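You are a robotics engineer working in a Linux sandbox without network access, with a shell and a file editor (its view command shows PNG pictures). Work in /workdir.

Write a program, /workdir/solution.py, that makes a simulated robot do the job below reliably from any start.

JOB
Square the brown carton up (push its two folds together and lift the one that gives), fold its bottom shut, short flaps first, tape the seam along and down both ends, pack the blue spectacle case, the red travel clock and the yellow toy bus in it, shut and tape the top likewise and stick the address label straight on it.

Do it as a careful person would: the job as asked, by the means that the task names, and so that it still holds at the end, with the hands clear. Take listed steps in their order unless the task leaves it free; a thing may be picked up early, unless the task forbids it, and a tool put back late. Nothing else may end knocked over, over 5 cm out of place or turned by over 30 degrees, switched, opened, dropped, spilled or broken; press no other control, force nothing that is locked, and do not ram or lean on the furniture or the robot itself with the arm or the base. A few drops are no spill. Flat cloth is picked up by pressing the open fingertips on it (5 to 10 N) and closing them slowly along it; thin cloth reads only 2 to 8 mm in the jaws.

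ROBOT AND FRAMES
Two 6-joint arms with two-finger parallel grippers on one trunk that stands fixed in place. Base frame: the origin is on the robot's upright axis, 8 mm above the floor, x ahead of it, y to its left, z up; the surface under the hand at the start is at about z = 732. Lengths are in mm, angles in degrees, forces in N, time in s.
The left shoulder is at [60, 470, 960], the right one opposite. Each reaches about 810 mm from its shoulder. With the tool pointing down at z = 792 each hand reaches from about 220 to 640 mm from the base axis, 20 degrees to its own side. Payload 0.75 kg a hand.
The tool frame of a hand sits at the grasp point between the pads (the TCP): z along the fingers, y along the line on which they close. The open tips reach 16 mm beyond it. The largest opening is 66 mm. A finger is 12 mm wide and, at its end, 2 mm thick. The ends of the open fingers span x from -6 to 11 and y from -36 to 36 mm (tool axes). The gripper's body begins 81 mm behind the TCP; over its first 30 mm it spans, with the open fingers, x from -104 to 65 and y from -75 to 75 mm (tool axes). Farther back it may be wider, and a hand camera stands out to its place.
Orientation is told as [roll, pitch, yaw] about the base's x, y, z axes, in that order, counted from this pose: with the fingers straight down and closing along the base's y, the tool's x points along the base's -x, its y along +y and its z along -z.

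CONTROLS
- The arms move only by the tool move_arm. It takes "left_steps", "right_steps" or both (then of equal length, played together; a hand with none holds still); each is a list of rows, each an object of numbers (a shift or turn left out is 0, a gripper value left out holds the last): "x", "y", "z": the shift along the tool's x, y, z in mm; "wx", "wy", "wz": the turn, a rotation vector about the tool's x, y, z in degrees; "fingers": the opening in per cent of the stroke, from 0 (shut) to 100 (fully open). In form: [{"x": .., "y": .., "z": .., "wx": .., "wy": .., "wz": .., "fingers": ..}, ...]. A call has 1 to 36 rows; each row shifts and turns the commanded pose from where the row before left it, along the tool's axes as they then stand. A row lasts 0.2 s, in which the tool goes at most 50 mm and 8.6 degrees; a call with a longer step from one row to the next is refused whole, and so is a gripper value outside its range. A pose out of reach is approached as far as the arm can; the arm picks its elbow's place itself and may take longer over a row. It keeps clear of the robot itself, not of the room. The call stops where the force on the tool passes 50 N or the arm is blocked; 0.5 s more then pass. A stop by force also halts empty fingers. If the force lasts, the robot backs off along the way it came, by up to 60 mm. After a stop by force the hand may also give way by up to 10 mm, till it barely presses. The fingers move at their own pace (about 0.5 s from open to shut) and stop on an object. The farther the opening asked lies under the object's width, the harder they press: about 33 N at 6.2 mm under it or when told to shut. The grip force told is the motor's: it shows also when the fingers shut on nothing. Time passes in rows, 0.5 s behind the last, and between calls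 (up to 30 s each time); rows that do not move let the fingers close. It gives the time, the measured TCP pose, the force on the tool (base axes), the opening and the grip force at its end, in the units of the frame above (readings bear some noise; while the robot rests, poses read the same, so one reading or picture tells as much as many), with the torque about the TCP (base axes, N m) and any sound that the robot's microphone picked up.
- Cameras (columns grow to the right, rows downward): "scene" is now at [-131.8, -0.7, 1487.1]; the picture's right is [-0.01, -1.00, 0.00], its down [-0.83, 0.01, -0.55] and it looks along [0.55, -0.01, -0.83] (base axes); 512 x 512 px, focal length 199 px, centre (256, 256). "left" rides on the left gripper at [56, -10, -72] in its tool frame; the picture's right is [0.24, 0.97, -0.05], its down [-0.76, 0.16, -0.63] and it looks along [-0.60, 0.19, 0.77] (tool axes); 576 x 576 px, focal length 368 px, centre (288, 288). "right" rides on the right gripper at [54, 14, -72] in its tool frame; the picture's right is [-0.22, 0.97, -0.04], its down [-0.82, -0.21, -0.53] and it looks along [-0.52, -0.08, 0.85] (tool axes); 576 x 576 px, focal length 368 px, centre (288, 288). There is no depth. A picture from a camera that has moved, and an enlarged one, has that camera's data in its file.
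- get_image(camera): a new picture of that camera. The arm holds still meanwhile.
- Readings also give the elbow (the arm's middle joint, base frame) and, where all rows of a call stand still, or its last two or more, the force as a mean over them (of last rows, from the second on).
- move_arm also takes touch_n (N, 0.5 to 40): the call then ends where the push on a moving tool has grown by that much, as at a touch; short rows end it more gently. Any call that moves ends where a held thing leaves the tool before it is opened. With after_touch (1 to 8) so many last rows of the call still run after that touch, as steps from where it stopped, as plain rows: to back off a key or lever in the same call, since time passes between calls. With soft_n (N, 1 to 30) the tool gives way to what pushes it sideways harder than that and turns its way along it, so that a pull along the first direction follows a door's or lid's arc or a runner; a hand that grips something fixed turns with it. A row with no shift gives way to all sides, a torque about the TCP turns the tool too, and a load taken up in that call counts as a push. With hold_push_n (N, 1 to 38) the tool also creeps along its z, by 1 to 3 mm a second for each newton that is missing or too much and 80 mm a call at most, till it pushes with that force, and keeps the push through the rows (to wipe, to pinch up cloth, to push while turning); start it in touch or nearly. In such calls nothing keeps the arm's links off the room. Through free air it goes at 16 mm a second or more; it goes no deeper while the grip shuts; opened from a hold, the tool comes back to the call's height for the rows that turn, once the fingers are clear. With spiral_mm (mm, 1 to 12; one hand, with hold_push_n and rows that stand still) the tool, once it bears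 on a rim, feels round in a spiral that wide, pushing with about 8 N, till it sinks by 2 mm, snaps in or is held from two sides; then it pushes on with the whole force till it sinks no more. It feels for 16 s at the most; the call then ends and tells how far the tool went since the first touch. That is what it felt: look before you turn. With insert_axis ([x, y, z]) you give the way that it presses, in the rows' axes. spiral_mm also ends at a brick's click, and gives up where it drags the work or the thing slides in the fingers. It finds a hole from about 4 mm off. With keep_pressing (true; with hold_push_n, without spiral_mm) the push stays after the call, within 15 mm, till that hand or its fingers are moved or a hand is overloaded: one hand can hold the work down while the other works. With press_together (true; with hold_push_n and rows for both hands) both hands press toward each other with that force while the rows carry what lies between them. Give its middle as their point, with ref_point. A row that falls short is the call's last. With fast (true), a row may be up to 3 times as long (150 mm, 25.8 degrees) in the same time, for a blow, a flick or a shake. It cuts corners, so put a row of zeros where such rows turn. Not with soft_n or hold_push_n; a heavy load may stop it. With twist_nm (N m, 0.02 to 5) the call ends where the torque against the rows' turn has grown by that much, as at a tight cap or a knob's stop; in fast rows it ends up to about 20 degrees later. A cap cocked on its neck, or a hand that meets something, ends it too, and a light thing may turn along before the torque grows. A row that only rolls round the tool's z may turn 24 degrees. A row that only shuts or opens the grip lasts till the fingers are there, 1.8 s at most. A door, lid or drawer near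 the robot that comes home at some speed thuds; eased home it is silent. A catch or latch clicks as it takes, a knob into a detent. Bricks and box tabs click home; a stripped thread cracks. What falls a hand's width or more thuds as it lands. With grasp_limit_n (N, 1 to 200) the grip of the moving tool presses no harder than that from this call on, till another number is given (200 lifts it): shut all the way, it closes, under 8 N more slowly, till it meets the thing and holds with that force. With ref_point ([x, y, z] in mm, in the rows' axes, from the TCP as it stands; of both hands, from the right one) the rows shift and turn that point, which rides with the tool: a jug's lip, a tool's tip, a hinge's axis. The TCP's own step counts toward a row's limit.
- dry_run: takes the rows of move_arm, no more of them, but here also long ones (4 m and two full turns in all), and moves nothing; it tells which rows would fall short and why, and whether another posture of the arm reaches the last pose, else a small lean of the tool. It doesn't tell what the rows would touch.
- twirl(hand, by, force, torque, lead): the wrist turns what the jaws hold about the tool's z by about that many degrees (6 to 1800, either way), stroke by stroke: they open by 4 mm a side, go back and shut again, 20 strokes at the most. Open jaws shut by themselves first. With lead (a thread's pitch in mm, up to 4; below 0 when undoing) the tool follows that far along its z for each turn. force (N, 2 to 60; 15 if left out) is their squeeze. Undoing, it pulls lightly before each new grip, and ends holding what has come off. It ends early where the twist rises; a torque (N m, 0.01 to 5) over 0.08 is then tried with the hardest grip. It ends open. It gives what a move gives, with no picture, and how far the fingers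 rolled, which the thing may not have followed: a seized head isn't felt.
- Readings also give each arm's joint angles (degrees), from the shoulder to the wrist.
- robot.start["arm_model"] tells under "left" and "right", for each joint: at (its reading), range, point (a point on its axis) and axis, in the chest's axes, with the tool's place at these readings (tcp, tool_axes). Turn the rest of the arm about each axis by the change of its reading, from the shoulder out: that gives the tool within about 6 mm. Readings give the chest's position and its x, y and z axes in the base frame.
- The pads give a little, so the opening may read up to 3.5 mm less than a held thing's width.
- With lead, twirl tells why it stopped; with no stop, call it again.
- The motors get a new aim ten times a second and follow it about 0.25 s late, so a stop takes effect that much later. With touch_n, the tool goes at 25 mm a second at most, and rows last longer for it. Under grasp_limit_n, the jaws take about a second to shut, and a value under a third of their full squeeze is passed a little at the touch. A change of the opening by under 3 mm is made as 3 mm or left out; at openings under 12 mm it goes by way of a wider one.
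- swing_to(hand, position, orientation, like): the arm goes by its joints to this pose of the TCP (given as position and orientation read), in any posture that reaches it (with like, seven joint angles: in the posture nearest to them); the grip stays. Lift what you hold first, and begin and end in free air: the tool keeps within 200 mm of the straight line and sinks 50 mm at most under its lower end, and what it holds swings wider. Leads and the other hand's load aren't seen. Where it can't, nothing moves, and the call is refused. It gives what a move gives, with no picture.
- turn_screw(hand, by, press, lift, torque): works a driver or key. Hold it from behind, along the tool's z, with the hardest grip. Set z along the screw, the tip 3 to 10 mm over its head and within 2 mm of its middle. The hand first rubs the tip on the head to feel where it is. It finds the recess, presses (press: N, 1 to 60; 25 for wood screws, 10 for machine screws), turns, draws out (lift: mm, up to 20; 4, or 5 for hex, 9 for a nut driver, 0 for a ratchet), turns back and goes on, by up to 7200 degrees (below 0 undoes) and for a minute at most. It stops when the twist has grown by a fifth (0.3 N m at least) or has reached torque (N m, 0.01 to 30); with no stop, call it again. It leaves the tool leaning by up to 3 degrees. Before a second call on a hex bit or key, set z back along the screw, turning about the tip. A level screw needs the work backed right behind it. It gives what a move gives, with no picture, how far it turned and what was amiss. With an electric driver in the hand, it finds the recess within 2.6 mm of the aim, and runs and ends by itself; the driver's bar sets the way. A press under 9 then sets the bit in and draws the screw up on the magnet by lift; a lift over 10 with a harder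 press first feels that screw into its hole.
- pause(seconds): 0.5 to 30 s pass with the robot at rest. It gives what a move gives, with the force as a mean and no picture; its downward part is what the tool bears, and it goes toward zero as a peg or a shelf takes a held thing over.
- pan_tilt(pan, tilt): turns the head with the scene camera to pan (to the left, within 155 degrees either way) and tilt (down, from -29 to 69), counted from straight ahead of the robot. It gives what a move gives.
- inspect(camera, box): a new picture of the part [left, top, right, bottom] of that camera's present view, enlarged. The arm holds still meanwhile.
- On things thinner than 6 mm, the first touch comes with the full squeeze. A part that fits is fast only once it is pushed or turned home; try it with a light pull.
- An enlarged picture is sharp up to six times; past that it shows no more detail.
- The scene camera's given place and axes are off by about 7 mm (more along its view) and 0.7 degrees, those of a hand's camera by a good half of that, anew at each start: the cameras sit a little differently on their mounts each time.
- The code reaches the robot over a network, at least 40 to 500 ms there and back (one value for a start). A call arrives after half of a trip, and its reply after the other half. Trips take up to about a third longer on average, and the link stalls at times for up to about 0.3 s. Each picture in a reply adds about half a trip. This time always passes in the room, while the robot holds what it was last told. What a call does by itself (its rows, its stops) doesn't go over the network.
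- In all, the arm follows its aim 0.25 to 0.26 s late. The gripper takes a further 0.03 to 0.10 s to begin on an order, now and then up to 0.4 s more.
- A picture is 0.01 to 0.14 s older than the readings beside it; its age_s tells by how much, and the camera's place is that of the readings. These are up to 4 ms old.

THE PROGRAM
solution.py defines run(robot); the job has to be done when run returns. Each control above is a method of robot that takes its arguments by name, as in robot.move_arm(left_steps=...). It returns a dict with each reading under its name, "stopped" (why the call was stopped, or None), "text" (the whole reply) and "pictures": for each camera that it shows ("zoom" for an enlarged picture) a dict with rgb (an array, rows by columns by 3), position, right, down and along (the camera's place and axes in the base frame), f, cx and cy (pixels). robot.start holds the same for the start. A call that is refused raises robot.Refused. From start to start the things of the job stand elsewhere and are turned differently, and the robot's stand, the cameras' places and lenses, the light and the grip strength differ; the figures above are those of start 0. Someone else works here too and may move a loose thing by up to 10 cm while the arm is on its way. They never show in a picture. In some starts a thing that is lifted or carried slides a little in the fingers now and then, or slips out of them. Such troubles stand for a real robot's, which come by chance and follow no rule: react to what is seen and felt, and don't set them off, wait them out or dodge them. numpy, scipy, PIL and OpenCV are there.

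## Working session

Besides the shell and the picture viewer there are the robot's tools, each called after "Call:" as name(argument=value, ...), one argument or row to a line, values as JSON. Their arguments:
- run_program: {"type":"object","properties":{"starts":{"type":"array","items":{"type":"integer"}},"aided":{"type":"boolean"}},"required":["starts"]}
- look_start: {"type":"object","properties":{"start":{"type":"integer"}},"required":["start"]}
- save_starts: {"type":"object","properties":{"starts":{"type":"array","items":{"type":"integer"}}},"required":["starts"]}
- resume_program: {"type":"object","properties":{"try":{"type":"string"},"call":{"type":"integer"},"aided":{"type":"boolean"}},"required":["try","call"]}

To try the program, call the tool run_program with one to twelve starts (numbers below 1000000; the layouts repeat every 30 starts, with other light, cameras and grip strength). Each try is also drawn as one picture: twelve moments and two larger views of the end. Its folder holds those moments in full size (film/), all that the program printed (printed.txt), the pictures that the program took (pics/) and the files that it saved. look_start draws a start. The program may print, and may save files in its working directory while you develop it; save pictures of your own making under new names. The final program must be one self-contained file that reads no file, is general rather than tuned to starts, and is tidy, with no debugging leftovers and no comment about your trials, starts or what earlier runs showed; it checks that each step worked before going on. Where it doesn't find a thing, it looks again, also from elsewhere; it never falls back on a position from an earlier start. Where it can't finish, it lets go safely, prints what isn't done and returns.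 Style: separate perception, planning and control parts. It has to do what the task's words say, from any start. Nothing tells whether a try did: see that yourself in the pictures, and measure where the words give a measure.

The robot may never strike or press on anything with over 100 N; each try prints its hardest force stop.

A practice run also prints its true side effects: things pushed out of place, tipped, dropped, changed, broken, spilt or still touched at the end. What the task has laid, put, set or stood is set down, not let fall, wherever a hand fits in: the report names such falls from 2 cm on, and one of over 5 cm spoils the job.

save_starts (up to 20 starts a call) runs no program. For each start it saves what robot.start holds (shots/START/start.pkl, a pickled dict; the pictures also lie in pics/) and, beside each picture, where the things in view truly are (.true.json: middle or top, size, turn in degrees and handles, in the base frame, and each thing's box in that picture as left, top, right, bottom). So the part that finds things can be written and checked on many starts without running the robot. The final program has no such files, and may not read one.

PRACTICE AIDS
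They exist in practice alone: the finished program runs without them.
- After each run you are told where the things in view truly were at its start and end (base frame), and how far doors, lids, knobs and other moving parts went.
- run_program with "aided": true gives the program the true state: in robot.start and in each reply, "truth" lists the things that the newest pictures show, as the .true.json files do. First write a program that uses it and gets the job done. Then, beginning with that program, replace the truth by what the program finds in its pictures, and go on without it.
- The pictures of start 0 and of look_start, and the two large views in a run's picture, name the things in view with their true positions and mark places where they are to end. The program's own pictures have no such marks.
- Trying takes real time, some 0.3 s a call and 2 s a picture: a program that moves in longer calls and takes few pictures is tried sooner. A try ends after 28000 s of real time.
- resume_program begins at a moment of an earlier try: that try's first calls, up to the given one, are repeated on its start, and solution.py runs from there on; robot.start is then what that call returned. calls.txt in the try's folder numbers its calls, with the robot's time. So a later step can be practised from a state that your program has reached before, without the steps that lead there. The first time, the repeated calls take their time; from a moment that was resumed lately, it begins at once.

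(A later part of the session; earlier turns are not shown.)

```bash
cd /workdir; tail -2 runs/011_start2/calls.txt; cat > dev/e2.py <<'E'
def run(robot):
    b=Bot(robot)
    b.snap('scene','s0'); b.snap('left','l0')
    def fr():
        c=b.T['brown carton']
        return np.array([*c['centre'][:2],731]), Rz(c['yaw'])[:,0], Rz(c['yaw'])[:,1]
    O,ex,ey=fr()
    def state(tag):
        b.snap('right',tag+'r'); b.zoom([400,-230,790],200,tag)
        print(tag,cart(b),f1(b.force('right')))
    b.by('right',100*ex+60*up)
    z=unit([0.5,-0.87,-1]); RL=frame(z,x=-up)
    p=tcp(O-60*ex+20*ey+175*up,RL)
    b.swing('left',p+60*up,RL); b.go('left',p,RL,60); b.settle('left',p,RL); b.by('left',-40*up,touch_n=8)
    d=unit(-ex*0.8+ey); R=frame(d*cs(32)-up*sn(32),x=-up)
    def w(a): return (tcp(O+105*ex-47*ey+40*up+55*(-ey*cs(a)-ex*sn(a))+6*(ex*cs(a)-ey*sn(a)),R),R,0)
    p=w(-25)[0]
    b.swing('right',p+200*up+50*ex,R); b.go('right',p+50*ex,R,0); b.go('right',p); b.settle('right',p,R,1); off=b.cmd['right'][0]-p
    def W(a): q=w(a); return (q[0]+off,)
    last=-25
    for k,(A,t) in enumerate([(45,0),(90,0),(90,15),(90,0),(125,0),(140,0),(140,10)]):
        b.move(right=[W(a) for a in np.linspace(last,A,10)],hold=2)
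        if t: b.take(robot.pause(seconds=t))
        state(f'a{k}')
        last=-10 if A<100 else 20
        b.move(right=[W(a) for a in np.linspace(A,last,10)],hold=2); state(f'a{k}b')
    b.move(right=[W(-25)]); b.by('right',40*ex); b.by('right',[0,0,150])
    R=frame(unit(ey-0.5*ex)*cs(35)-up*sn(35),x=-up)
    def w(a): return (tcp(O+20*ex-50.5*ey+143.5*up+55*(-ey*cs(a)-up*sn(a))+8*(up*cs(a)-ey*sn(a)),R),R,0)
    p=w(-30)[0]; b.go('right',p+30*up,R); b.go('right',p); b.settle('right',p,R,1); off=b.cmd['right'][0]-p
    last=-30
    for k,(A,t) in enumerate([(90,0),(95,0),(95,20)]):
        b.move(right=[W(a) for a in np.linspace(last,A,10)],hold=2)
        if t: b.take(robot.pause(seconds=t))
        state(f'b{k}')
        last=10
        b.move(right=[W(a) for a in np.linspace(A,last,10)],hold=2); state(f'b{k}b')
E
cat dev/base.py dev/e2.py > solution.py
```

```text
99 154.0 s inspect
100 155.6 s move_arm
```

Call:
resume_program(
  try="011_start2",
  call=100,
  aided=true,
)

```text
start 2: the program crashed; ended at 159 s after 4 calls; force stops 1, the hardest at 52 N; side effects: none; picture: runs/012_start2/film.png
truly, at the start (base frame, mm): brown carton middle [417.0, -183.0, 732.0], turned -78.0 degrees; blue spectacle case middle [318.0, 267.0, 749.0], turned 62.0 degrees; brown carton inside top [374.0, -192.0, 804.0], turned -78.0 degrees; red travel clock middle [546.0, 268.0, 744.0], turned 137.0 degrees; yellow toy bus middle [423.0, 77.0, 749.0], turned -21.0 degrees; address label middle [584.0, 51.0, 806.0], turned -57.0 degrees; brown carton left bottom flap middle [329.0, -166.0, 739.0], turned to 0.0 degrees (shut 90.0, open 0.0); brown carton left wall middle [410.0, -149.0, 739.0], turned to 2.0 degrees (shut 90.0, open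 0.0); brown carton front bottom flap middle [333.0, -201.0, 732.0], turned to 0.0 degrees (shut 90.0, open 0.0); brown carton left top flap middle [491.0, -131.0, 739.0], turned to 0.0 degrees (shut 90.0, open 0.0); brown carton front top flap middle [502.0, -165.0, 732.0], turned to 0.0 degrees (shut 90.0, open 0.0); brown carton back bottom flap middle [362.0, -338.0, 741.0], turned to 0.0 degrees (shut 90.0, open 0.0); brown carton back wall middle [446.0, -320.0, 741.0], turned to 178.0 degrees (shut 90.0, open 0.0); brown carton back top flap middle [531.0, -302.0, 741.0], turned to 0.0 degrees (shut 90.0, open 0.0); label feeder middle [606.0, 65.0, 768.0], turned -57.0 degrees
truly, at the end (base frame, mm): brown carton middle [420.0, -237.0, 732.0], turned -78.0 degrees; blue spectacle case middle [318.0, 267.0, 749.0], turned 62.0 degrees; red travel clock middle [546.0, 268.0, 744.0], turned 137.0 degrees; yellow toy bus middle [423.0, 77.0, 749.0], turned -21.0 degrees; address label middle [584.0, 51.0, 806.0], turned -57.0 degrees; brown carton left wall middle [397.0, -130.0, 804.0], turned to 91.6 degrees (shut 90.0, open 0.0); brown carton left top flap middle [478.0, -113.0, 804.0], turned to 0.0 degrees (shut 90.0, open 0.0); brown carton left bottom flap middle [317.0, -147.0, 804.0], turned to 0.0 degrees (shut 90.0, open 0.0); brown carton right wall middle [441.0, -339.0, 804.0], turned to 91.6 degrees (shut 90.0, open 0.0); label feeder middle [606.0, 65.0, 768.0], turned -57.0 degrees; brown carton right bottom flap middle [361.0, -356.0, 804.0], turned to -0.0 degrees (shut 90.0, open 0.0); brown carton right top flap middle [522.0, -322.0, 804.0], turned to -0.0 degrees (shut 90.0, open 0.0); brown carton back wall middle [419.0, -233.0, 876.0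], turned to 88.4 degrees (shut 90.0, open 0.0); brown carton back bottom flap middle [334.0, -251.0, 876.0], turned to 0.0 degrees (shut 90.0, open 0.0); brown carton back top flap middle [503.0, -215.0, 876.0], turned to 0.0 degrees (shut 90.0, open 0.0); brown carton front top flap middle [504.0, -219.0, 732.0], turned to 0.2 degrees (shut 90.0, open 0.0)
truly, parts that move: brown carton left bottom flap turns from 90 (shut) to 0 (open) degrees: 0 at the start, 0 to 0 on the way, 0 at the end; brown carton left wall turns from 90 (shut) to 0 (open) degrees: 2 at the start, 2 to 135 on the way, 91.6 at the end; brown carton front bottom flap turns from 90 (shut) to 0 (open) degrees: 0 at the start, 0 to 0.2 on the way, 0.2 at the end; brown carton left top flap turns from 90 (shut) to 0 (open) degrees: 0 at the start, 0 to 0 on the way, 0 at the end; brown carton front top flap turns from 90 (shut) to 0 (open) degrees: 0 at the start, 0 to 0.2 on the way, 0.2 at the end; brown carton back bottom flap turns from 90 (shut) to 0 (open) degrees: 0 at the start, 0 to 0 on the way, 0 at the end; brown carton back wall turns from 90 (shut) to 0 (open) degrees: 178 at the start, 45 to 178 on the way, 88.4 at the end; brown carton back top flap turns from 90 (shut) to 0 (open) degrees: 0 at the start, 0 to 0 on the way, 0 at the end
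Traceback (most recent call last):
  File "solution.py", line 185, in run
    b.swing('left',p+60*up,RL); b.go('left',p,RL,60); b.settle('left',p,RL); b.by('left',-40*up,touch_n=8)
    ~~~~~~~^^^^^^^^^^^^^^^^^^^
  File "solution.py", line 100, in swing
    r = s.take(s.robot.swing_to(hand=h, position=[float(v) for v in p], orientation=[float(v) for v in rpy_from_R(R)], **kw))
               ~~~~~~~~~~~~~~~~^^^^^^^^^^^^^^^^^^^^^^^^^^^^^^^^^^^^^^^^^^^^^^^^^^^^^^^^^^^^^^^^^^^^^^^^^^^^^^^^^^^^^^^^^^^^^
Refused: it found no way there; nothing moved
```

```bash
cd /workdir; sed -i 's/z=unit(\[0.5,-0.87,-1\])/z=unit([0.5,-0.87,-0.6])/' dev/e2.py; cat dev/base.py dev/e2.py > solution.py
cat > dev/fake.py <<'E'
"""Offline reach check of solution.py: python3 dev/fake.py '<python expr of truth overrides>' start"""
import sys, runpy, os, copy
sys.path.insert(0,'/workdir/dev')
from base import *
class Fake:
    class Refused(Exception): pass
    def __init__(s,st,over):
        s.start=pickle.load(open(f'/workdir/shots/{st}/start.pkl','rb')); T={}
        for c in ['scene','left','right']:
            for t in json.load(open(f'/workdir/shots/{st}/pics/000_{c}.true.json'))['things']: T[t['name']]=t
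        for k,v in over.items(): T.setdefault(k,{'name':k}).update(v)
        s.start['truth']=list(T.values()); s.n=0
        s.qq={h:six(s.start[h+'_joint angles']) for h in SIDE}; s.p={h:fk(h,s.qq[h]) for h in SIDE}
    def rep(s,cam=None):
        s.n+=1; r=dict(s.start); r['pictures']={cam:s.start['pictures'][cam]} if cam else {}
        for h in SIDE:
            r[h+'_position']=list(s.p[h][0]); r[h+'_orientation']=list(rpy_from_R(s.p[h][1])); r[h+'_joint angles']=seven(s.qq[h])
        return r
    def put(s,h,p,R,near,jump):
        q=ik(h,p,R,near); s.p[h]=(np.array(p),R)
        import traceback
        ln=[f.lineno for f in traceback.extract_stack() if f.name=='run'][-1]
        if q is None: print('!! unreachable',s.n,'line',ln,h,f1(p),[np.round(x).tolist() for x in ik_all(h,p,R)],file=sys.stderr)
        else:
            if jump and np.abs(q-s.qq[h]).max()>35: print('!! jump',s.n,'line',ln,h,np.round(s.qq[h]),np.round(q),file=sys.stderr)
            s.qq[h]=q
    def swing_to(s,hand,position,orientation,like=None):
        s.put(hand,position,R_from_rpy(orientation),six(like) if like else s.qq[hand],False); return s.rep()
    def move_arm(s,**k):
        for h in SIDE:
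            for r in k.get(h+'_steps',[]):
                p,R=s.p[h]; s.put(h,p+R@[r.get(a,0) for a in 'xyz'],R@from_rotvec([r.get('w'+a,0) for a in 'xyz']),s.qq[h],True)
        return s.rep()
    def get_image(s,camera): return s.rep(camera)
    def inspect(s,camera,box): return s.rep(camera)
    def pause(s,seconds): return s.rep()
os.makedirs('/workdir/tmp/fake',exist_ok=True); os.chdir('/workdir/tmp/fake')
sys.stdout=open(os.devnull,'w')
runpy.run_path('/workdir/solution.py')['run'](Fake(int(sys.argv[1]),eval(sys.argv[2]) if len(sys.argv)>2 else {}))
E
python3 dev/fake.py 2 "{'brown carton':{'centre':[420,-237,732]}}" 2>&1 | head -20
```

```text
!! jump 9 line 189 right [ -30.   24.  148.   95.   57. -170.] [-30.  31. 147. -82. -58.   3.]
```

```bash
cd /workdir; sed -i "s/b.swing('right',p+200\*up+50\*ex,R);/b.swing('right',p+200*up+50*ex,R,np.array([0,0,0,-80,-50,0]));/" dev/e2.py; cat dev/base.py dev/e2.py > solution.py; python3 dev/fake.py 2 "{'brown carton':{'centre':[420,-237,732]}}" 2>&1 | head -20
```

```text
(no output)
```

Call:
resume_program(
  try="011_start2",
  call=100,
  aided=true,
)

```text
start 2: the program ran to its end; ended at 323 s after 81 calls; force stops 0; side effects: wj carton back is still touched; picture: runs/013_start2/film.png
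truly, at the start (base frame, mm): brown carton middle [417.0, -183.0, 732.0], turned -78.0 degrees; blue spectacle case middle [318.0, 267.0, 749.0], turned 62.0 degrees; brown carton inside top [374.0, -192.0, 804.0], turned -78.0 degrees; red travel clock middle [546.0, 268.0, 744.0], turned 137.0 degrees; yellow toy bus middle [423.0, 77.0, 749.0], turned -21.0 degrees; address label middle [584.0, 51.0, 806.0], turned -57.0 degrees; brown carton left bottom flap middle [329.0, -166.0, 739.0], turned to 0.0 degrees (shut 90.0, open 0.0); brown carton left wall middle [410.0, -149.0, 739.0], turned to 2.0 degrees (shut 90.0, open 0.0); brown carton front bottom flap middle [333.0, -201.0, 732.0], turned to 0.0 degrees (shut 90.0, open 0.0); brown carton left top flap middle [491.0, -131.0, 739.0], turned to 0.0 degrees (shut 90.0, open 0.0); brown carton front top flap middle [502.0, -165.0, 732.0], turned to 0.0 degrees (shut 90.0, open 0.0); brown carton back bottom flap middle [362.0, -338.0, 741.0], turned to 0.0 degrees (shut 90.0, open 0.0); brown carton back wall middle [446.0, -320.0, 741.0], turned to 178.0 degrees (shut 90.0, open 0.0); brown carton back top flap middle [531.0, -302.0, 741.0], turned to 0.0 degrees (shut 90.0, open 0.0); label feeder middle [606.0, 65.0, 768.0], turned -57.0 degrees
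truly, at the end (base frame, mm): brown carton middle [445.0, -155.0, 732.0], turned -77.0 degrees; blue spectacle case middle [318.0, 267.0, 749.0], turned 62.0 degrees; brown carton inside top [402.0, -165.0, 804.0], turned -77.0 degrees; red travel clock middle [546.0, 268.0, 744.0], turned 137.0 degrees; yellow toy bus middle [423.0, 77.0, 749.0], turned -21.0 degrees; address label middle [584.0, 51.0, 806.0], turned -57.0 degrees; brown carton back wall middle [456.0, -201.0, 868.0], turned to 109.5 degrees (shut 90.0, open 0.0); brown carton back bottom flap middle [372.0, -220.0, 868.0], turned to 0.8 degrees (shut 90.0, open 0.0); brown carton right bottom flap middle [394.0, -300.0, 800.0], turned to 1.2 degrees (shut 90.0, open 0.0); brown carton back top flap middle [540.0, -181.0, 868.0], turned to 0.0 degrees (shut 90.0, open 0.0); brown carton left wall middle [427.0, -74.0, 801.0], turned to 70.5 degrees (shut 90.0, open 0.0); brown carton left bottom flap middle [346.0, -92.0, 801.0], turned to 0.0 degrees (shut 90.0, open 0.0); brown carton right wall middle [474.0, -282.0, 800.0], turned to 70.5 degrees (shut 90.0, open 0.0); brown carton left top flap middle [507.0, -56.0, 801.0], turned to 0.0 degrees (shut 90.0, open 0.0); brown carton front bottom flap middle [361.0, -174.0, 732.0], turned to 0.2 degrees (shut 90.0, open 0.0); brown carton right top flap middle [555.0, -264.0, 800.0], turned to -0.0 degrees (shut 90.0, open 0.0)
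truly, parts that move: brown carton left bottom flap turns from 90 (shut) to 0 (open) degrees: 0 at the start, 0 to 0 on the way, 0 at the end; brown carton left wall turns from 90 (shut) to 0 (open) degrees: 2 at the start, 2 to 98.2 on the way, 70.5 at the end; brown carton front bottom flap turns from 90 (shut) to 0 (open) degrees: 0 at the start, 0 to 0.2 on the way, 0.2 at the end; brown carton left top flap turns from 90 (shut) to 0 (open) degrees: 0 at the start, 0 to 0 on the way, 0 at the end; brown carton front top flap turns from 90 (shut) to 0 (open) degrees: 0 at the start, 0 to 0.2 on the way, 0.2 at the end; brown carton back bottom flap turns from 90 (shut) to 0 (open) degrees: 0 at the start, 0 to 1 on the way, 0.8 at the end; brown carton back wall turns from 90 (shut) to 0 (open) degrees: 178 at the start, 81.8 to 178 on the way, 109.5 at the end; brown carton back top flap turns from 90 (shut) to 0 (open) degrees: 0 at the start, 0 to 0 on the way, 0 at the end
a0 {'rw': 98.2, 'bw': 81.8, 'rbf': 1.9, 'lw': 98.2} [398.0, -214.0, 732.0] -93.0 0 [-1.1, -0.7, -1.0]
a0b {'rw': 98.2, 'bw': 81.8, 'rbf': 1.5, 'lw': 98.2} [398.0, -214.0, 732.0] -93.0 0 [-0.8, 0.5, -0.5]
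a1 {'rw': 86.1, 'bw': 93.9, 'rbf': 1.5, 'lw': 86.1} [412.0, -180.0, 732.0] -88.0 0 [-1.6, -2.8, -0.5]
a1b {'rw': 85.3, 'bw': 94.7, 'rbf': 1.5, 'lw': 85.3} [410.0, -179.0, 732.0] -89.0 0 [-0.8, 1.1, -1.1]
a2 {'rw': 85.2, 'bw': 94.8, 'rbf': 1.5, 'lw': 85.2} [410.0, -178.0, 732.0] -89.0 0 [-0.7, -1.1, -1.0]
a2b {'rw': 85.0, 'bw': 95.0, 'rbf': 1.5, 'lw': 85.0} [410.0, -178.0, 732.0] -89.0 0 [-1.1, 0.7, -1.1]
a3 {'rw': 85.0, 'bw': 95.0, 'rbf': 1.5, 'lw': 85.0} [410.0, -178.0, 732.0] -89.0 0 [-0.4, -0.6, -0.6]
a3b {'rw': 84.8, 'bw': 95.2, 'rbf': 1.5, 'lw': 84.8} [409.0, -178.0, 732.0] -89.0 0 [-0.8, 1.1, -1.3]
a4 {'rw': 83.2, 'bw': 96.8, 'rbf': 2.5, 'lw': 83.2} [415.0, -171.0, 732.0] -85.0 0 [-2.6, -1.0, 1.6]
a4b {'rw': 72.8, 'bw': 107.2, 'rbf': 1.4, 'lw': 72.8} [415.0, -171.0, 732.0] -85.0 0 [1.1, 0.1, -1.2]
a5 {'rw': 71.8, 'bw': 108.2, 'rbf': 1.8, 'lw': 71.8} [432.0, -160.0, 732.0] -82.0 0 [-3.0, 0.0, 0.9]
a5b {'rw': 71.5, 'bw': 108.5, 'rbf': 1.4, 'lw': 71.5} [431.0, -159.0, 732.0] -83.0 0 [-0.6, 0.1, -0.5]
a6 {'rw': 71.3, 'bw': 108.7, 'rbf': 1.4, 'lw': 71.3} [431.0, -157.0, 732.0] -83.0 0 [-2.0, 0.8, 0.5]
a6b {'rw': 71.2, 'bw': 108.8, 'rbf': 1.4, 'lw': 71.2} [431.0, -157.0, 732.0] -83.0 0 [0.9, 0.5, -0.6]
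b0 {'rw': 70.7, 'bw': 109.3, 'rbf': 1.2, 'bbf': 1.0, 'lw': 70.7} [443.0, -156.0, 732.0] -78.0 0 [-2.2, -0.4, 0.9]
b0b {'rw': 70.7, 'bw': 109.3, 'rbf': 1.2, 'bbf': 1.0, 'lw': 70.7} [443.0, -156.0, 732.0] -78.0 0 [1.4, 0.0, -1.6]
b1 {'rw': 70.6, 'bw': 109.4, 'rbf': 1.2, 'bbf': 1.0, 'lw': 70.6} [445.0, -155.0, 732.0] -77.0 0 [-1.1, 0.9, 0.1]
b1b {'rw': 70.6, 'bw': 109.4, 'rbf': 1.2, 'bbf': 0.9, 'lw': 70.6} [445.0, -155.0, 732.0] -77.0 0 [1.6, 0.1, -2.7]
b2 {'rw': 70.5, 'bw': 109.5, 'rbf': 1.2, 'bbf': 0.8, 'lw': 70.5} [445.0, -155.0, 732.0] -77.0 0 [-1.1, -0.9, 1.7]
b2b {'rw': 70.5, 'bw': 109.5, 'rbf': 1.2, 'bbf': 0.8, 'lw': 70.5} [445.0, -155.0, 732.0] -77.0 0 [1.0, 0.8, -1.8]
```

```bash
cd /workdir/runs/013_start2; head -3 printed.txt;  python3 ../../dev/mont.py 4 320 a0.png a1.png a5.png b0.png
```

```text
a0 {'rw': 98.2, 'bw': 81.8, 'rbf': 1.9, 'lw': 98.2} [398.0, -214.0, 732.0] -93.0 0 [-1.1, -0.7, -1.0]
a0b {'rw': 98.2, 'bw': 81.8, 'rbf': 1.5, 'lw': 98.2} [398.0, -214.0, 732.0] -93.0 0 [-0.8, 0.5, -0.5]
a1 {'rw': 86.1, 'bw': 93.9, 'rbf': 1.5, 'lw': 86.1} [412.0, -180.0, 732.0] -88.0 0 [-1.6, -2.8, -0.5]
```

View /workdir/tmp/m.png

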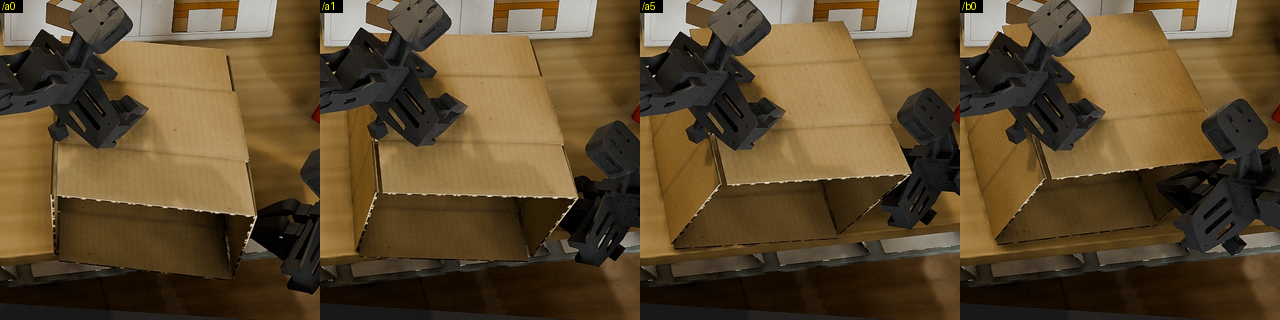

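```bash
cd /workdir; python3 - <<'E'
s=open('dev/kin0.py').read()
s=s.replace("    def st(s, h, tag=''):","""    def press(s, h, F, d=(0,0,-1), most=60, k=1.5):
        d = unit(d); gone = 0
        while gone < most:
            f = -s.force(h) @ d
            if f > F - 1: break
            st = float(np.clip((F - f) / k, 2, 10)); gone += st
            s.by(h, d * st, hold=2)
        print('press', h, gone, f1(s.force(h)), f1(s.meas(h)[0]))
    def st(s, h, tag=''):""")
open('dev/kin0.py','w').write(s)
s=open('dev/e2.py').read()
s=s.replace("b.by('left',-40*up,touch_n=8)","b.by('left',-20*up); b.press('left',14,k=0.8); state('a')")
s=s.replace("print(tag,cart(b),f1(b.force('right')))","print(tag,cart(b),f1(b.force('right')),f1(b.force('left')))")
s=s.replace("O-60*ex+20*ey","O-70*ex+0*ey").replace("    d=unit(-ex*0.8+ey)","    O,ex,ey=fr()\n    d=unit(-ex*0.8+ey)").replace("    R=frame(unit(ey-0.5*ex)","    O,ex,ey=fr()\n    R=frame(unit(ey-0.5*ex)")
open('dev/e2.py','w').write(s)
E
sed -i "s/if 'now' in t and (abs(t\['now'\])>0.5)/if 'now' in t and abs(t['now'])>0.5 and short(n) not in ('lw','rw')/" dev/kin0.py
cat dev/lib0.py dev/kin0.py > dev/base.py; cat dev/base.py dev/e2.py > solution.py
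```

```text
(no output)
```

Call:
resume_program(
  try="011_start2",
  call=100,
  aided=true,
)

```text
start 2: the program ran to its end; ended at 335 s after 91 calls; force stops 0; side effects: wj carton back is still touched; wj carton back bottom is still touched; picture: runs/014_start2/film.png
truly, at the start (base frame, mm): brown carton middle [417.0, -183.0, 732.0], turned -78.0 degrees; blue spectacle case middle [318.0, 267.0, 749.0], turned 62.0 degrees; brown carton inside top [374.0, -192.0, 804.0], turned -78.0 degrees; red travel clock middle [546.0, 268.0, 744.0], turned 137.0 degrees; yellow toy bus middle [423.0, 77.0, 749.0], turned -21.0 degrees; address label middle [584.0, 51.0, 806.0], turned -57.0 degrees; brown carton left bottom flap middle [329.0, -166.0, 739.0], turned to 0.0 degrees (shut 90.0, open 0.0); brown carton left wall middle [410.0, -149.0, 739.0], turned to 2.0 degrees (shut 90.0, open 0.0); brown carton front bottom flap middle [333.0, -201.0, 732.0], turned to 0.0 degrees (shut 90.0, open 0.0); brown carton left top flap middle [491.0, -131.0, 739.0], turned to 0.0 degrees (shut 90.0, open 0.0); brown carton front top flap middle [502.0, -165.0, 732.0], turned to 0.0 degrees (shut 90.0, open 0.0); brown carton back bottom flap middle [362.0, -338.0, 741.0], turned to 0.0 degrees (shut 90.0, open 0.0); brown carton back wall middle [446.0, -320.0, 741.0], turned to 178.0 degrees (shut 90.0, open 0.0); brown carton back top flap middle [531.0, -302.0, 741.0], turned to 0.0 degrees (shut 90.0, open 0.0); label feeder middle [606.0, 65.0, 768.0], turned -57.0 degrees
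truly, at the end (base frame, mm): brown carton middle [465.0, -157.0, 732.0], turned -52.0 degrees; blue spectacle case middle [318.0, 267.0, 749.0], turned 62.0 degrees; brown carton inside top [430.0, -184.0, 804.0], turned -52.0 degrees; red travel clock middle [546.0, 268.0, 744.0], turned 137.0 degrees; yellow toy bus middle [423.0, 77.0, 749.0], turned -21.0 degrees; address label middle [584.0, 51.0, 806.0], turned -57.0 degrees; brown carton back bottom flap middle [337.0, -131.0, 834.0], turned to 1.1 degrees (shut 90.0, open 0.0); brown carton back wall middle [405.0, -78.0, 835.0], turned to 45.0 degrees (shut 90.0, open 0.0); brown carton right bottom flap middle [434.0, -252.0, 784.0], turned to 1.5 degrees (shut 90.0, open 0.0); brown carton right wall middle [500.0, -202.0, 785.0], turned to 135.0 degrees (shut 90.0, open 0.0); brown carton front bottom flap middle [397.0, -209.0, 732.0], turned to 0.0 degrees (shut 90.0, open 0.0); brown carton left bottom flap middle [305.0, -83.0, 782.0], turned to -0.0 degrees (shut 90.0, open 0.0); brown carton left wall middle [370.0, -33.0, 782.0], turned to 135.0 degrees (shut 90.0, open 0.0); brown carton back top flap middle [473.0, -26.0, 835.0], turned to 0.0 degrees (shut 90.0, open 0.0); brown carton right top flap middle [565.0, -152.0, 785.0], turned to 0.0 degrees (shut 90.0, open 0.0); brown carton front top flap middle [534.0, -104.0, 732.0], turned to 0.2 degrees (shut 90.0, open 0.0)
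truly, parts that move: brown carton left bottom flap turns from 90 (shut) to 0 (open) degrees: 0 at the start, 0 to 0 on the way, -0 at the end; brown carton left wall turns from 90 (shut) to 0 (open) degrees: 2 at the start, 2 to 135 on the way, 135 at the end; brown carton front bottom flap turns from 90 (shut) to 0 (open) degrees: 0 at the start, -0.1 to 0.2 on the way, 0 at the end; brown carton left top flap turns from 90 (shut) to 0 (open) degrees: 0 at the start, 0 to 0 on the way, -0 at the end; brown carton front top flap turns from 90 (shut) to 0 (open) degrees: 0 at the start, 0 to 0.2 on the way, 0.2 at the end; brown carton back bottom flap turns from 90 (shut) to 0 (open) degrees: 0 at the start, 0 to 1.1 on the way, 1.1 at the end; brown carton back wall turns from 90 (shut) to 0 (open) degrees: 178 at the start, 45 to 178 on the way, 45 at the end; brown carton back top flap turns from 90 (shut) to 0 (open) degrees: 0 at the start, 0 to 0 on the way, 0 at the end
press left 67.25 [-1.4, 2.4, 11.2] [398.6, -161.2, 851.2]
a {'bw': 45.0} [426.0, -250.0, 732.0] -77.0 0 [-3.4, 1.0, -1.0] [-1.4, 2.4, 11.2]
a0 {'bw': 45.0, 'rbf': 2.7} [432.0, -231.0, 732.0] -77.0 0 [0.0, -7.4, 3.5] [-0.2, 4.2, 10.9]
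a0b {'bw': 45.0, 'rbf': 1.5} [431.0, -230.0, 732.0] -77.0 0 [-0.7, 0.6, -1.6] [-0.3, 1.3, 9.8]
a1 {'bw': 45.0, 'rbf': 2.6} [449.0, -195.0, 732.0] -68.0 0 [-0.9, -7.8, 5.0] [-0.4, 4.2, 10.9]
a1b {'bw': 45.0, 'rbf': 1.4} [440.0, -201.0, 732.0] -72.0 0 [-1.3, 0.3, 0.3] [-0.2, 2.2, 9.6]
a2 {'bw': 45.0, 'rbf': 2.6} [452.0, -186.0, 732.0] -65.0 0 [-1.8, -5.0, 4.1] [-1.0, 3.4, 9.5]
a2b {'bw': 45.0, 'rbf': 1.4} [452.0, -186.0, 732.0] -65.0 0 [-1.3, 1.0, 0.2] [-0.1, 1.3, 10.1]
a3 {'bw': 45.0, 'rbf': 1.4} [452.0, -186.0, 732.0] -65.0 0 [-0.5, -1.0, 1.7] [0.1, 1.5, 10.3]
a3b {'bw': 45.0, 'rbf': 1.3} [452.0, -186.0, 732.0] -65.0 0 [-0.9, 0.3, -1.2] [-0.3, 1.0, 10.1]
a4 {'bw': 45.0, 'bbf': 0.7} [463.0, -171.0, 732.0] -56.0 0 [-2.7, 0.5, 1.6] [-2.0, 1.7, 11.3]
a4b {'bw': 45.0, 'bbf': 0.7} [463.0, -171.0, 732.0] -56.0 0 [1.2, 0.0, -1.5] [-1.3, 1.9, 10.6]
a5 {'bw': 45.0, 'rbf': -2.8, 'bbf': 0.7} [466.0, -167.0, 732.0] -54.0 0 [-2.1, -0.2, 0.0] [-0.3, 1.0, 10.4]
a5b {'bw': 45.0, 'rbf': -1.2, 'bbf': 0.7} [466.0, -166.0, 732.0] -53.0 0 [0.7, 0.5, -2.1] [-0.8, 2.1, 10.3]
a6 {'bw': 45.0, 'rbf': -2.6, 'bbf': 0.7} [467.0, -166.0, 732.0] -53.0 0 [-2.6, 0.4, 1.0] [0.1, 0.8, 10.1]
a6b {'bw': 45.0, 'rbf': -1.2, 'bbf': 0.7} [467.0, -166.0, 732.0] -53.0 0 [1.6, 0.7, -1.2] [-0.4, 1.5, 9.6]
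b0 {'bw': 45.0, 'rbf': 2.6, 'bbf': 0.8} [471.0, -158.0, 732.0] -50.0 0 [-0.2, -6.5, 7.9] [-1.8, 3.9, 11.0]
b0b {'bw': 45.0, 'rbf': 1.5, 'bbf': 1.1} [461.0, -170.0, 732.0] -57.0 0 [2.2, 1.7, -1.9] [-0.5, 2.3, 10.5]
b1 {'bw': 45.0, 'rbf': 2.6, 'bbf': 1.1} [469.0, -156.0, 732.0] -51.0 0 [0.1, -5.7, 5.6] [-0.7, 3.3, 9.8]
b1b {'bw': 45.0, 'rbf': 1.5, 'bbf': 1.1} [463.0, -163.0, 732.0] -55.0 0 [2.3, 0.7, -0.8] [-0.3, 1.9, 9.8]
b2 {'bw': 45.0, 'rbf': 2.6, 'bbf': 1.1} [468.0, -153.0, 732.0] -50.0 0 [0.4, -4.5, 5.5] [-0.6, 3.2, 9.9]
b2b {'bw': 45.0, 'rbf': 1.5, 'bbf': 1.1} [465.0, -157.0, 732.0] -52.0 0 [2.5, 0.4, -1.4] [1.7, 0.5, 9.5]
```

```bash
cd /workdir
cat > dev/e3.py <<'E'
def run(robot):
    b=Bot(robot)
    b.snap('scene','s0')
    g=b.T['red tape gun']; z0=g['foot_top_z'][0]; G=Rz(g['yaw']); gx,gy=G[:,0],G[:,1]
    H=np.array(g['handles'][0])+40*gx   # x=100 in gun frame
    R=frame(-up,x=-gx)
    b.swing('left',[350,450,1100],DOWN)
    b.swing('right',H+120*up,R); b.go('right',H+60*up,R,48); b.settle('right',H+60*up,R); b.snap('right','r0')
    b.by('right',-66*up,step=15); b.grip('right',0); b.st('right','grip'); b.snap('right','r1')
    b.by('right',200*up,step=25); b.st('right','lift'); b.snap('right','r2')
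    M=G.T@R; roller=np.array([193,-31,6.])
    def pose(P,pitch):
        # travel -x; pitch>0: handle leans in travel direction
        Gn=Ry(-pitch)@np.column_stack([[0,0,-1],[1,0,0],[0,-1,0]])
        return (np.array(P)-Gn@roller,Gn@M)
    def state(tag,P):
        b.snap('right',tag+'r'); b.zoom(np.array(P)+[0,0,50],150,tag); g=b.T['red tape gun']; mp,mR=b.meas('right')
        print(tag,f1(mp+mR@M.T@roller),'F',f1(b.force('right')),b.r['right_torque'],b.r['right_gripper_width'],'c',f1(M@mR.T@(g['centre']-mp)),[(n,t['centre'],t['size']) for n,t in b.T.items() if 'tape' in n and 'gun' not in n])
    Y=-500
    b.move(right=pose([600,Y,z0+90],0)); b.settle('right',*pose([600,Y,z0+40],0)); state('a0',[600,Y,z0])
    b.press('right',b.force('right')[2]+8); state('a1',[600,Y,z0])
    for k in range(3):
        b.by('right',[-40,0,0],step=8,hold=2); state(f'b{k}',[560,Y,z0])
    p,R=b.cmd['right']; P=p+R@M.T@roller
    b.move(right=[pose(P,a) for a in range(5,41,5)],hold=2); state('c0',P)
    P=P+[-10,0,40]
    b.move(right=pose(P,40),step=8,hold=2); state('c1',P)
    b.move(right=[pose(P,a) for a in range(45,61,5)],hold=2); state('c2',P)
    P=P+[-20,0,0]
    b.move(right=pose(P,60),step=8,hold=2); state('c3',P)
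    P=P+[0,0,60]
    b.move(right=pose(P,60),step=8,hold=2); state('c4',P)
E
cat dev/base.py dev/e3.py > solution.py; python3 dev/fake.py 10 2>&1 | head
```

```text
!! unreachable 12 line 199 right [536.7, -515.2, 1004.3] [[-20.0, 53.0, 32.0, 50.0, 127.0, 45.0], [-20.0, 53.0, 32.0, -130.0, -127.0, -135.0]]
!! unreachable 12 line 199 right [550.2, -512.1, 1007.8] [[-21.0, 61.0, 20.0, 60.0, 130.0, 58.0], [-21.0, 61.0, 20.0, -120.0, -130.0, -122.0]]
!! unreachable 12 line 199 right [563.6, -509.1, 1011.4] []
!! unreachable 12 line 199 right [577.1, -506.1, 1014.9] []
!! unreachable 12 line 199 right [590.6, -503.1, 1018.4] []
!! unreachable 12 line 199 right [604.1, -500.0, 1021.9] []
!! unreachable 12 line 199 right [617.5, -497.0, 1025.5] []
!! unreachable 12 line 199 right [631.0, -494.0, 1029.0] []
/workdir/dev/fake.py:33: UserWarning: Gimbal lock detected. Setting third angle to zero since it is not possible to uniquely determine all angles.
  return s.rep()
```

```bash
cd /workdir; python3 - <<'E'
s=open('dev/e3.py').read()
s=s.replace("Gn=Ry(-pitch)@","Gn=Rz(-100)@Ry(-pitch)@").replace("Y=-500","Y=-580; tv=Rz(-100)@[-1,0,0]").replace("[600,Y,","[540,Y,").replace("[560,Y,z0]","[540,Y+50,z0]")
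s=s.replace("[-40,0,0]","40*tv").replace("P+[-10,0,40]","P+10*tv+40*up").replace("P+[-20,0,0]","P+20*tv")
s=s.replace("b.move(right=pose([540,Y,z0+90],0))","b.by('right',90*up); b.move(right=pose([540,Y,z0+110],0))")
open('dev/e3.py','w').write(s)
E
cat dev/base.py dev/e3.py > solution.py; python3 dev/fake.py 10 2>&1 | head
```

```text
!! jump 13 line 199 right [ -14.    2.  131. -171.   41.    3.] [ -17.    3.  130.   -3.  -43. -173.]
/workdir/dev/fake.py:33: UserWarning: Gimbal lock detected. Setting third angle to zero since it is not possible to uniquely determine all angles.
  return s.rep()
/workdir/dev/fake.py:34: UserWarning: Gimbal lock detected. Setting third angle to zero since it is not possible to uniquely determine all angles.
  def get_image(s,camera): return s.rep(camera)
/workdir/dev/fake.py:35: UserWarning: Gimbal lock detected. Setting third angle to zero since it is not possible to uniquely determine all angles.
  def inspect(s,camera,box): return s.rep(camera)
!! jump 25 line 200 right [ -21.   23.  131.  -12.  -65. -175.] [-21.  24. 131. 168.  66.   5.]
!! unreachable 32 line 202 right [546.1, -580.1, 915.0] [[-15.0, 28.0, 131.0, 175.0, 70.0, 2.0], [-15.0, 28.0, 131.0, -5.0, -70.0, -178.0]]
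!! unreachable 32 line 202 right [547.5, -572.2, 915.0] [[-13.0, 28.0, 132.0, 177.0, 70.0, 1.0], [-13.0, 28.0, 132.0, -3.0, -70.0, -179.0]]
```

Call:
run_program(
  starts=[10],
  aided=true,
)

```text
start 10: the program ran to its end; ended at 57 s after 55 calls; force stops 0; side effects: wj gun is still touched; picture: runs/015_start10/film.png
truly, at the start (base frame, mm): brown carton middle [402.0, -170.0, 748.0], turned -109.0 degrees; blue spectacle case middle [388.0, 142.0, 763.0], turned 30.0 degrees; brown carton inside top [359.0, -156.0, 819.0], turned -109.0 degrees; red travel clock middle [526.0, 250.0, 760.0], turned 143.0 degrees; yellow toy bus middle [367.0, 28.0, 766.0], turned 27.0 degrees; address label middle [551.0, 71.0, 821.0], turned -95.0 degrees; brown carton left wall middle [413.0, -137.0, 754.0], turned to 2.0 degrees (shut 90.0, open 0.0); brown carton left bottom flap middle [335.0, -110.0, 754.0], turned to 0.0 degrees (shut 90.0, open 0.0); brown carton front bottom flap middle [320.0, -142.0, 748.0], turned to 0.0 degrees (shut 90.0, open 0.0); brown carton back wall middle [357.0, -303.0, 756.0], turned to 178.0 degrees (shut 90.0, open 0.0); brown carton back bottom flap middle [275.0, -275.0, 756.0], turned to 0.0 degrees (shut 90.0, open 0.0); brown carton left top flap middle [491.0, -163.0, 754.0], turned to 0.0 degrees (shut 90.0, open 0.0); brown carton front top flap middle [483.0, -198.0, 748.0], turned to 0.0 degrees (shut 90.0, open 0.0); brown carton back top flap middle [438.0, -330.0, 756.0], turned to 0.0 degrees (shut 90.0, open 0.0); label feeder middle [577.0, 68.0, 783.0], turned -95.0 degrees; red tape gun middle [456.0, -530.0, 775.0], turned -2.0 degrees
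truly, at the end (base frame, mm): brown carton middle [402.0, -170.0, 748.0], turned -109.0 degrees; blue spectacle case middle [388.0, 142.0, 763.0], turned 30.0 degrees; brown carton inside top [359.0, -156.0, 819.0], turned -109.0 degrees; red travel clock middle [526.0, 250.0, 760.0], turned 143.0 degrees; yellow toy bus middle [367.0, 28.0, 766.0], turned 27.0 degrees; address label middle [551.0, 71.0, 821.0], turned -95.0 degrees; red tape gun middle [704.0, -439.0, 1019.0], turned -83.0 degrees; parcel leaflet middle [782.0, -342.0, 878.0], turned -83.0 degrees; sliding bathroom door middle [965.0, -593.0, 1167.0], slid to 1040.2 (shut 0.0, open 1090.0); brown carton back top flap middle [438.0, -330.0, 756.0], turned to 0.0 degrees (shut 90.0, open 0.0); brown carton left top flap middle [491.0, -163.0, 754.0], turned to 0.0 degrees (shut 90.0, open 0.0)
truly, parts that move: brown carton left wall turns from 90 (shut) to 0 (open) degrees: 2 at the start, 2 to 2 on the way, 2 at the end; brown carton left bottom flap turns from 90 (shut) to 0 (open) degrees: 0 at the start, 0 to 0 on the way, 0 at the end; brown carton front bottom flap turns from 90 (shut) to 0 (open) degrees: 0 at the start, 0 to 0 on the way, 0 at the end; brown carton back wall turns from 90 (shut) to 0 (open) degrees: 178 at the start, 178 to 178 on the way, 178 at the end; brown carton back bottom flap turns from 90 (shut) to 0 (open) degrees: 0 at the start, 0 to 0 on the way, 0 at the end; brown carton left top flap turns from 90 (shut) to 0 (open) degrees: 0 at the start, 0 to 0 on the way, 0 at the end; brown carton front top flap turns from 90 (shut) to 0 (open) degrees: 0 at the start, 0 to 0 on the way, 0 at the end; brown carton back top flap turns from 90 (shut) to 0 (open) degrees: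 0 at the start, 0 to 0 on the way, 0 at the end
grip       t=9.7 r p=[404.9, -545.7, 770.3] lag=[0.1, -0.7, -2.0] rlag=[0.1, 0.6, -0.0] F=[-0.1, 0.2, 3.7] w=22.5/33.5 q=[-12, 24, 120, 0, 36, -10]
lift       t=12.2 r p=[398.6, -544.3, 953.3] lag=[-6.2, 0.7, -19.0] rlag=[0.6, 3.2, -0.1] F=[-0.1, -0.3, -5.4] w=21.8/33.3 q=[-12, 3, 107, 0, 72, -10]
   >>  ['right hand out of reach, approached as far as the arm can: row 24 (row 24: joint 4 at its end (1 is at the shoulder); short by 3.0 mm and 4.0 degrees)']
   >>  ['right hand out of reach, approached as far as the arm can: row 1 (row 1: joint 4 at its end (1 is at the shoulder); short by 24.0 mm and 5.0 degrees)']
   >>  ['right hand out of reach, approached as far as the arm can: row 1 (row 1: joint 4 at its end (1 is at the shoulder); short by 22.0 mm and 5.0 degrees)']
a0 [533.3, -547.6, 838.7] F [-0.4, 0.0, -2.7] [0.14, 0.19, 0.0] 21.8 c [43.8, 21.5, -38.2] []
press right 60.33333333333333 [0.8, -0.9, -2.8] [536.0, -582.6, 975.0]
a1 [538.2, -527.0, 787.5] F [0.8, -0.9, -2.8] [0.18, 0.21, 0.04] 21.8 c [43.9, 22.7, -38.1] []
b0 [552.5, -497.6, 793.8] F [-2.3, 0.1, -4.1] [0.07, 0.13, -0.03] 21.8 c [43.9, 23.2, -38.4] []
b1 [574.7, -466.7, 806.5] F [-2.0, -1.0, -4.2] [0.08, 0.1, -0.04] 21.8 c [44.9, 23.6, -38.6] []
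b2 [595.4, -437.9, 818.8] F [-3.6, -0.2, -3.4] [0.05, 0.16, 0.04] 21.8 c [45.2, 25.0, -38.1] []
c0 [598.8, -436.9, 819.7] F [-3.1, -1.6, -3.0] [0.18, 0.12, 0.0] 21.8 c [54.2, 22.8, -37.3] []
c1 [601.0, -439.3, 841.7] F [0.1, 0.0, -6.2] [0.23, 0.01, -0.02] 21.8 c [55.4, 22.2, -38.3] []
c2 [605.2, -445.3, 858.2] F [-3.9, -1.4, -2.5] [0.29, 0.01, 0.04] 21.8 c [58.4, 19.7, -38.1] []
c3 [616.5, -432.4, 864.8] F [-4.5, -1.6, -3.8] [0.2, 0.07, -0.05] 21.8 c [58.6, 18.8, -37.4] []
c4 [613.3, -446.2, 900.8] F [0.0, 0.0, -6.0] [0.27, -0.02, -0.04] 21.8 c [59.2, 17.9, -38.1] []
```

```bash
cd /workdir/runs/015_start10; python3 ../../dev/mont.py 4 400 r1.png r2.png [abc]?.png
```

```text
(no output)
```

View /workdir/tmp/m.png

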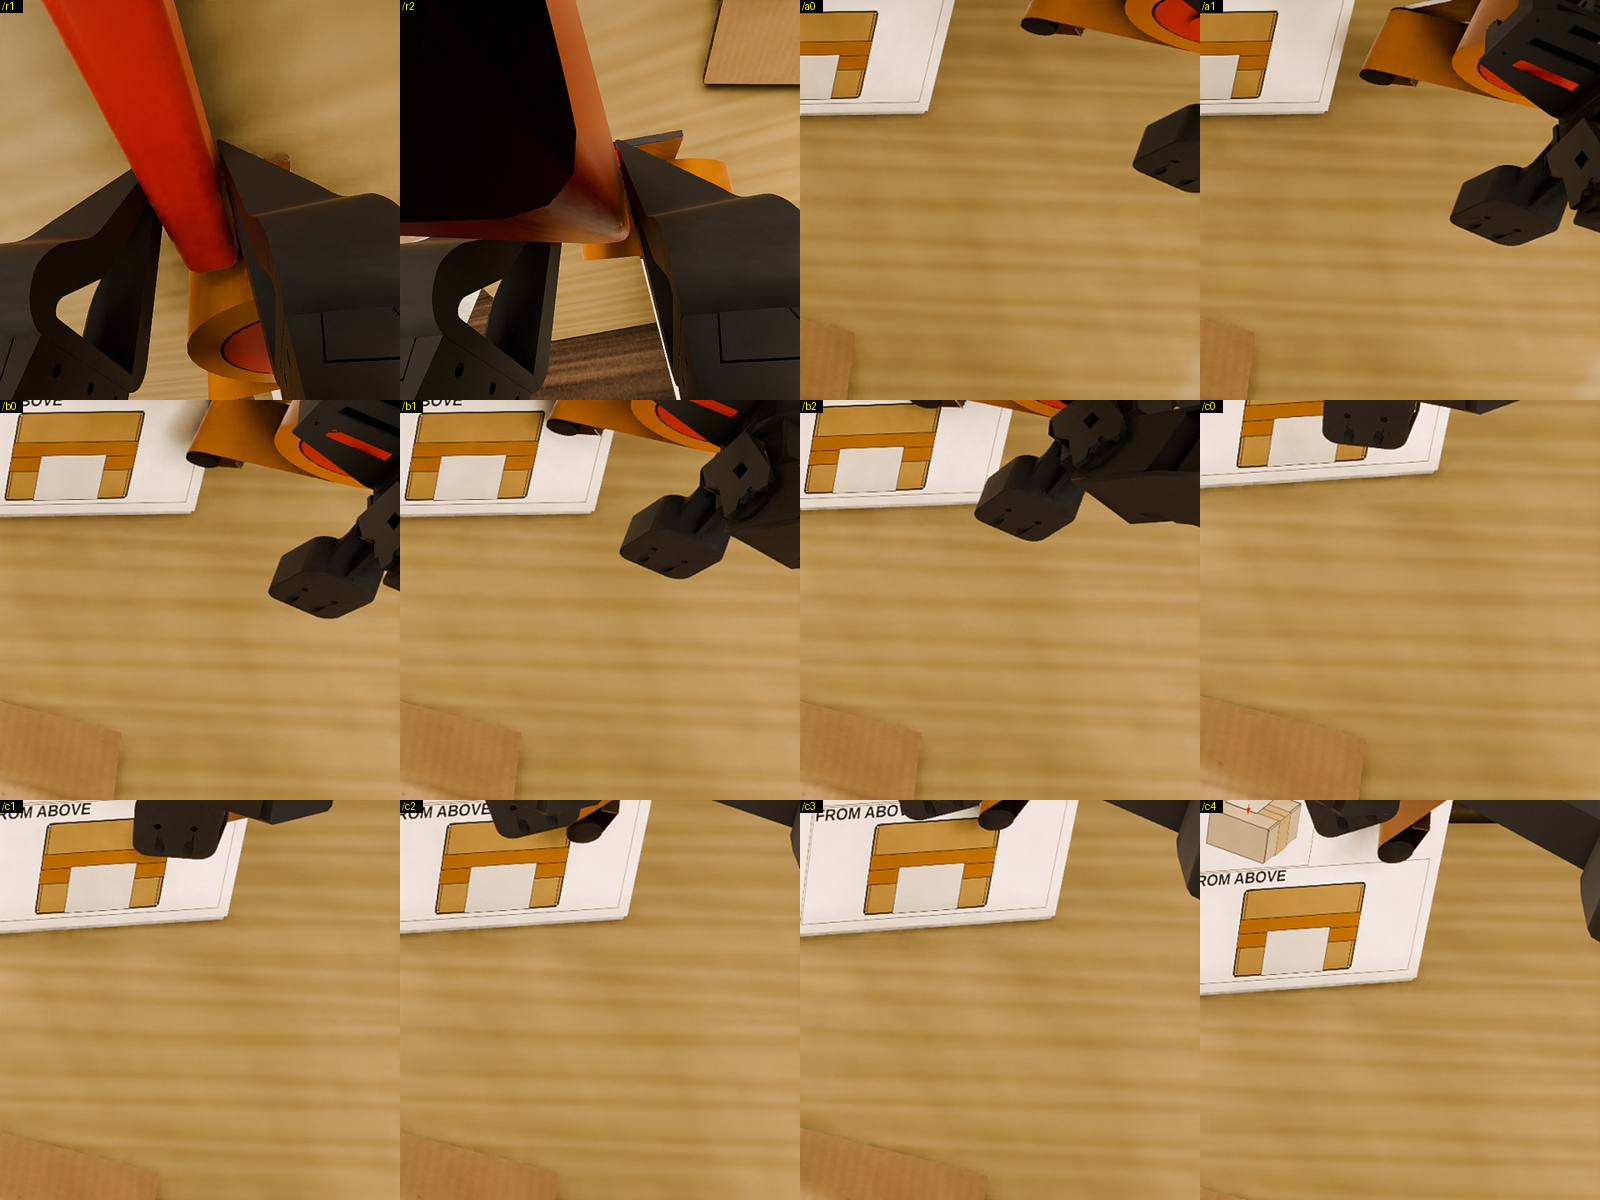

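```bash
cd /workdir; python3 - <<'E'
s=open('dev/e3.py').read()
s=s.replace("Gn=Rz(-100)@Ry(-pitch)@","Gn=Rz(-45)@Ry(-pitch)@").replace("Y=-580; tv=Rz(-100)@[-1,0,0]","Y=-620; tv=Rz(-45)@[-1,0,0]").replace("[540,Y,","[560,Y,").replace("[540,Y+50,z0]","[520,Y+40,z0]")
s=s.replace("M=G.T@R;","M=Ry(-46)@G.T@R;").replace("b.by('right',90*up); b.move","b.by('right',50*up); b.move").replace("z0+110","z0+70").replace("np.array(P)+[0,0,50],150","np.array(P)+[0,0,30],110")
open('dev/e3.py','w').write(s)
E
cat dev/base.py dev/e3.py > solution.py; python3 -W ignore dev/fake.py 10 2>&1 | head
```

```text
!! jump 47 line 207 right [  0. -14. 158. 162.  24. -43.] [  6. -11. 162.  -0. -34. 120.]
```

```bash
cd /workdir; sed -i 's/\[560,Y,/[620,Y,/g; s/\[520,Y+40/[580,Y+50/; s/Y=-620/Y=-600/; s/Rz(-45)/Rz(-60)/g' dev/e3.py; cat dev/base.py dev/e3.py > solution.py; python3 -W ignore dev/fake.py 10 2>&1 | head
```

```text
!! jump 41 line 204 right [ -3.  11. 120.  74.  10.  69.] [  1.  10. 124. 121.   5.  21.]
!! jump 41 line 204 right [  1.  10. 124. 121.   5.  21.] [  5.   9. 127.  16.  -8. 126.]
```

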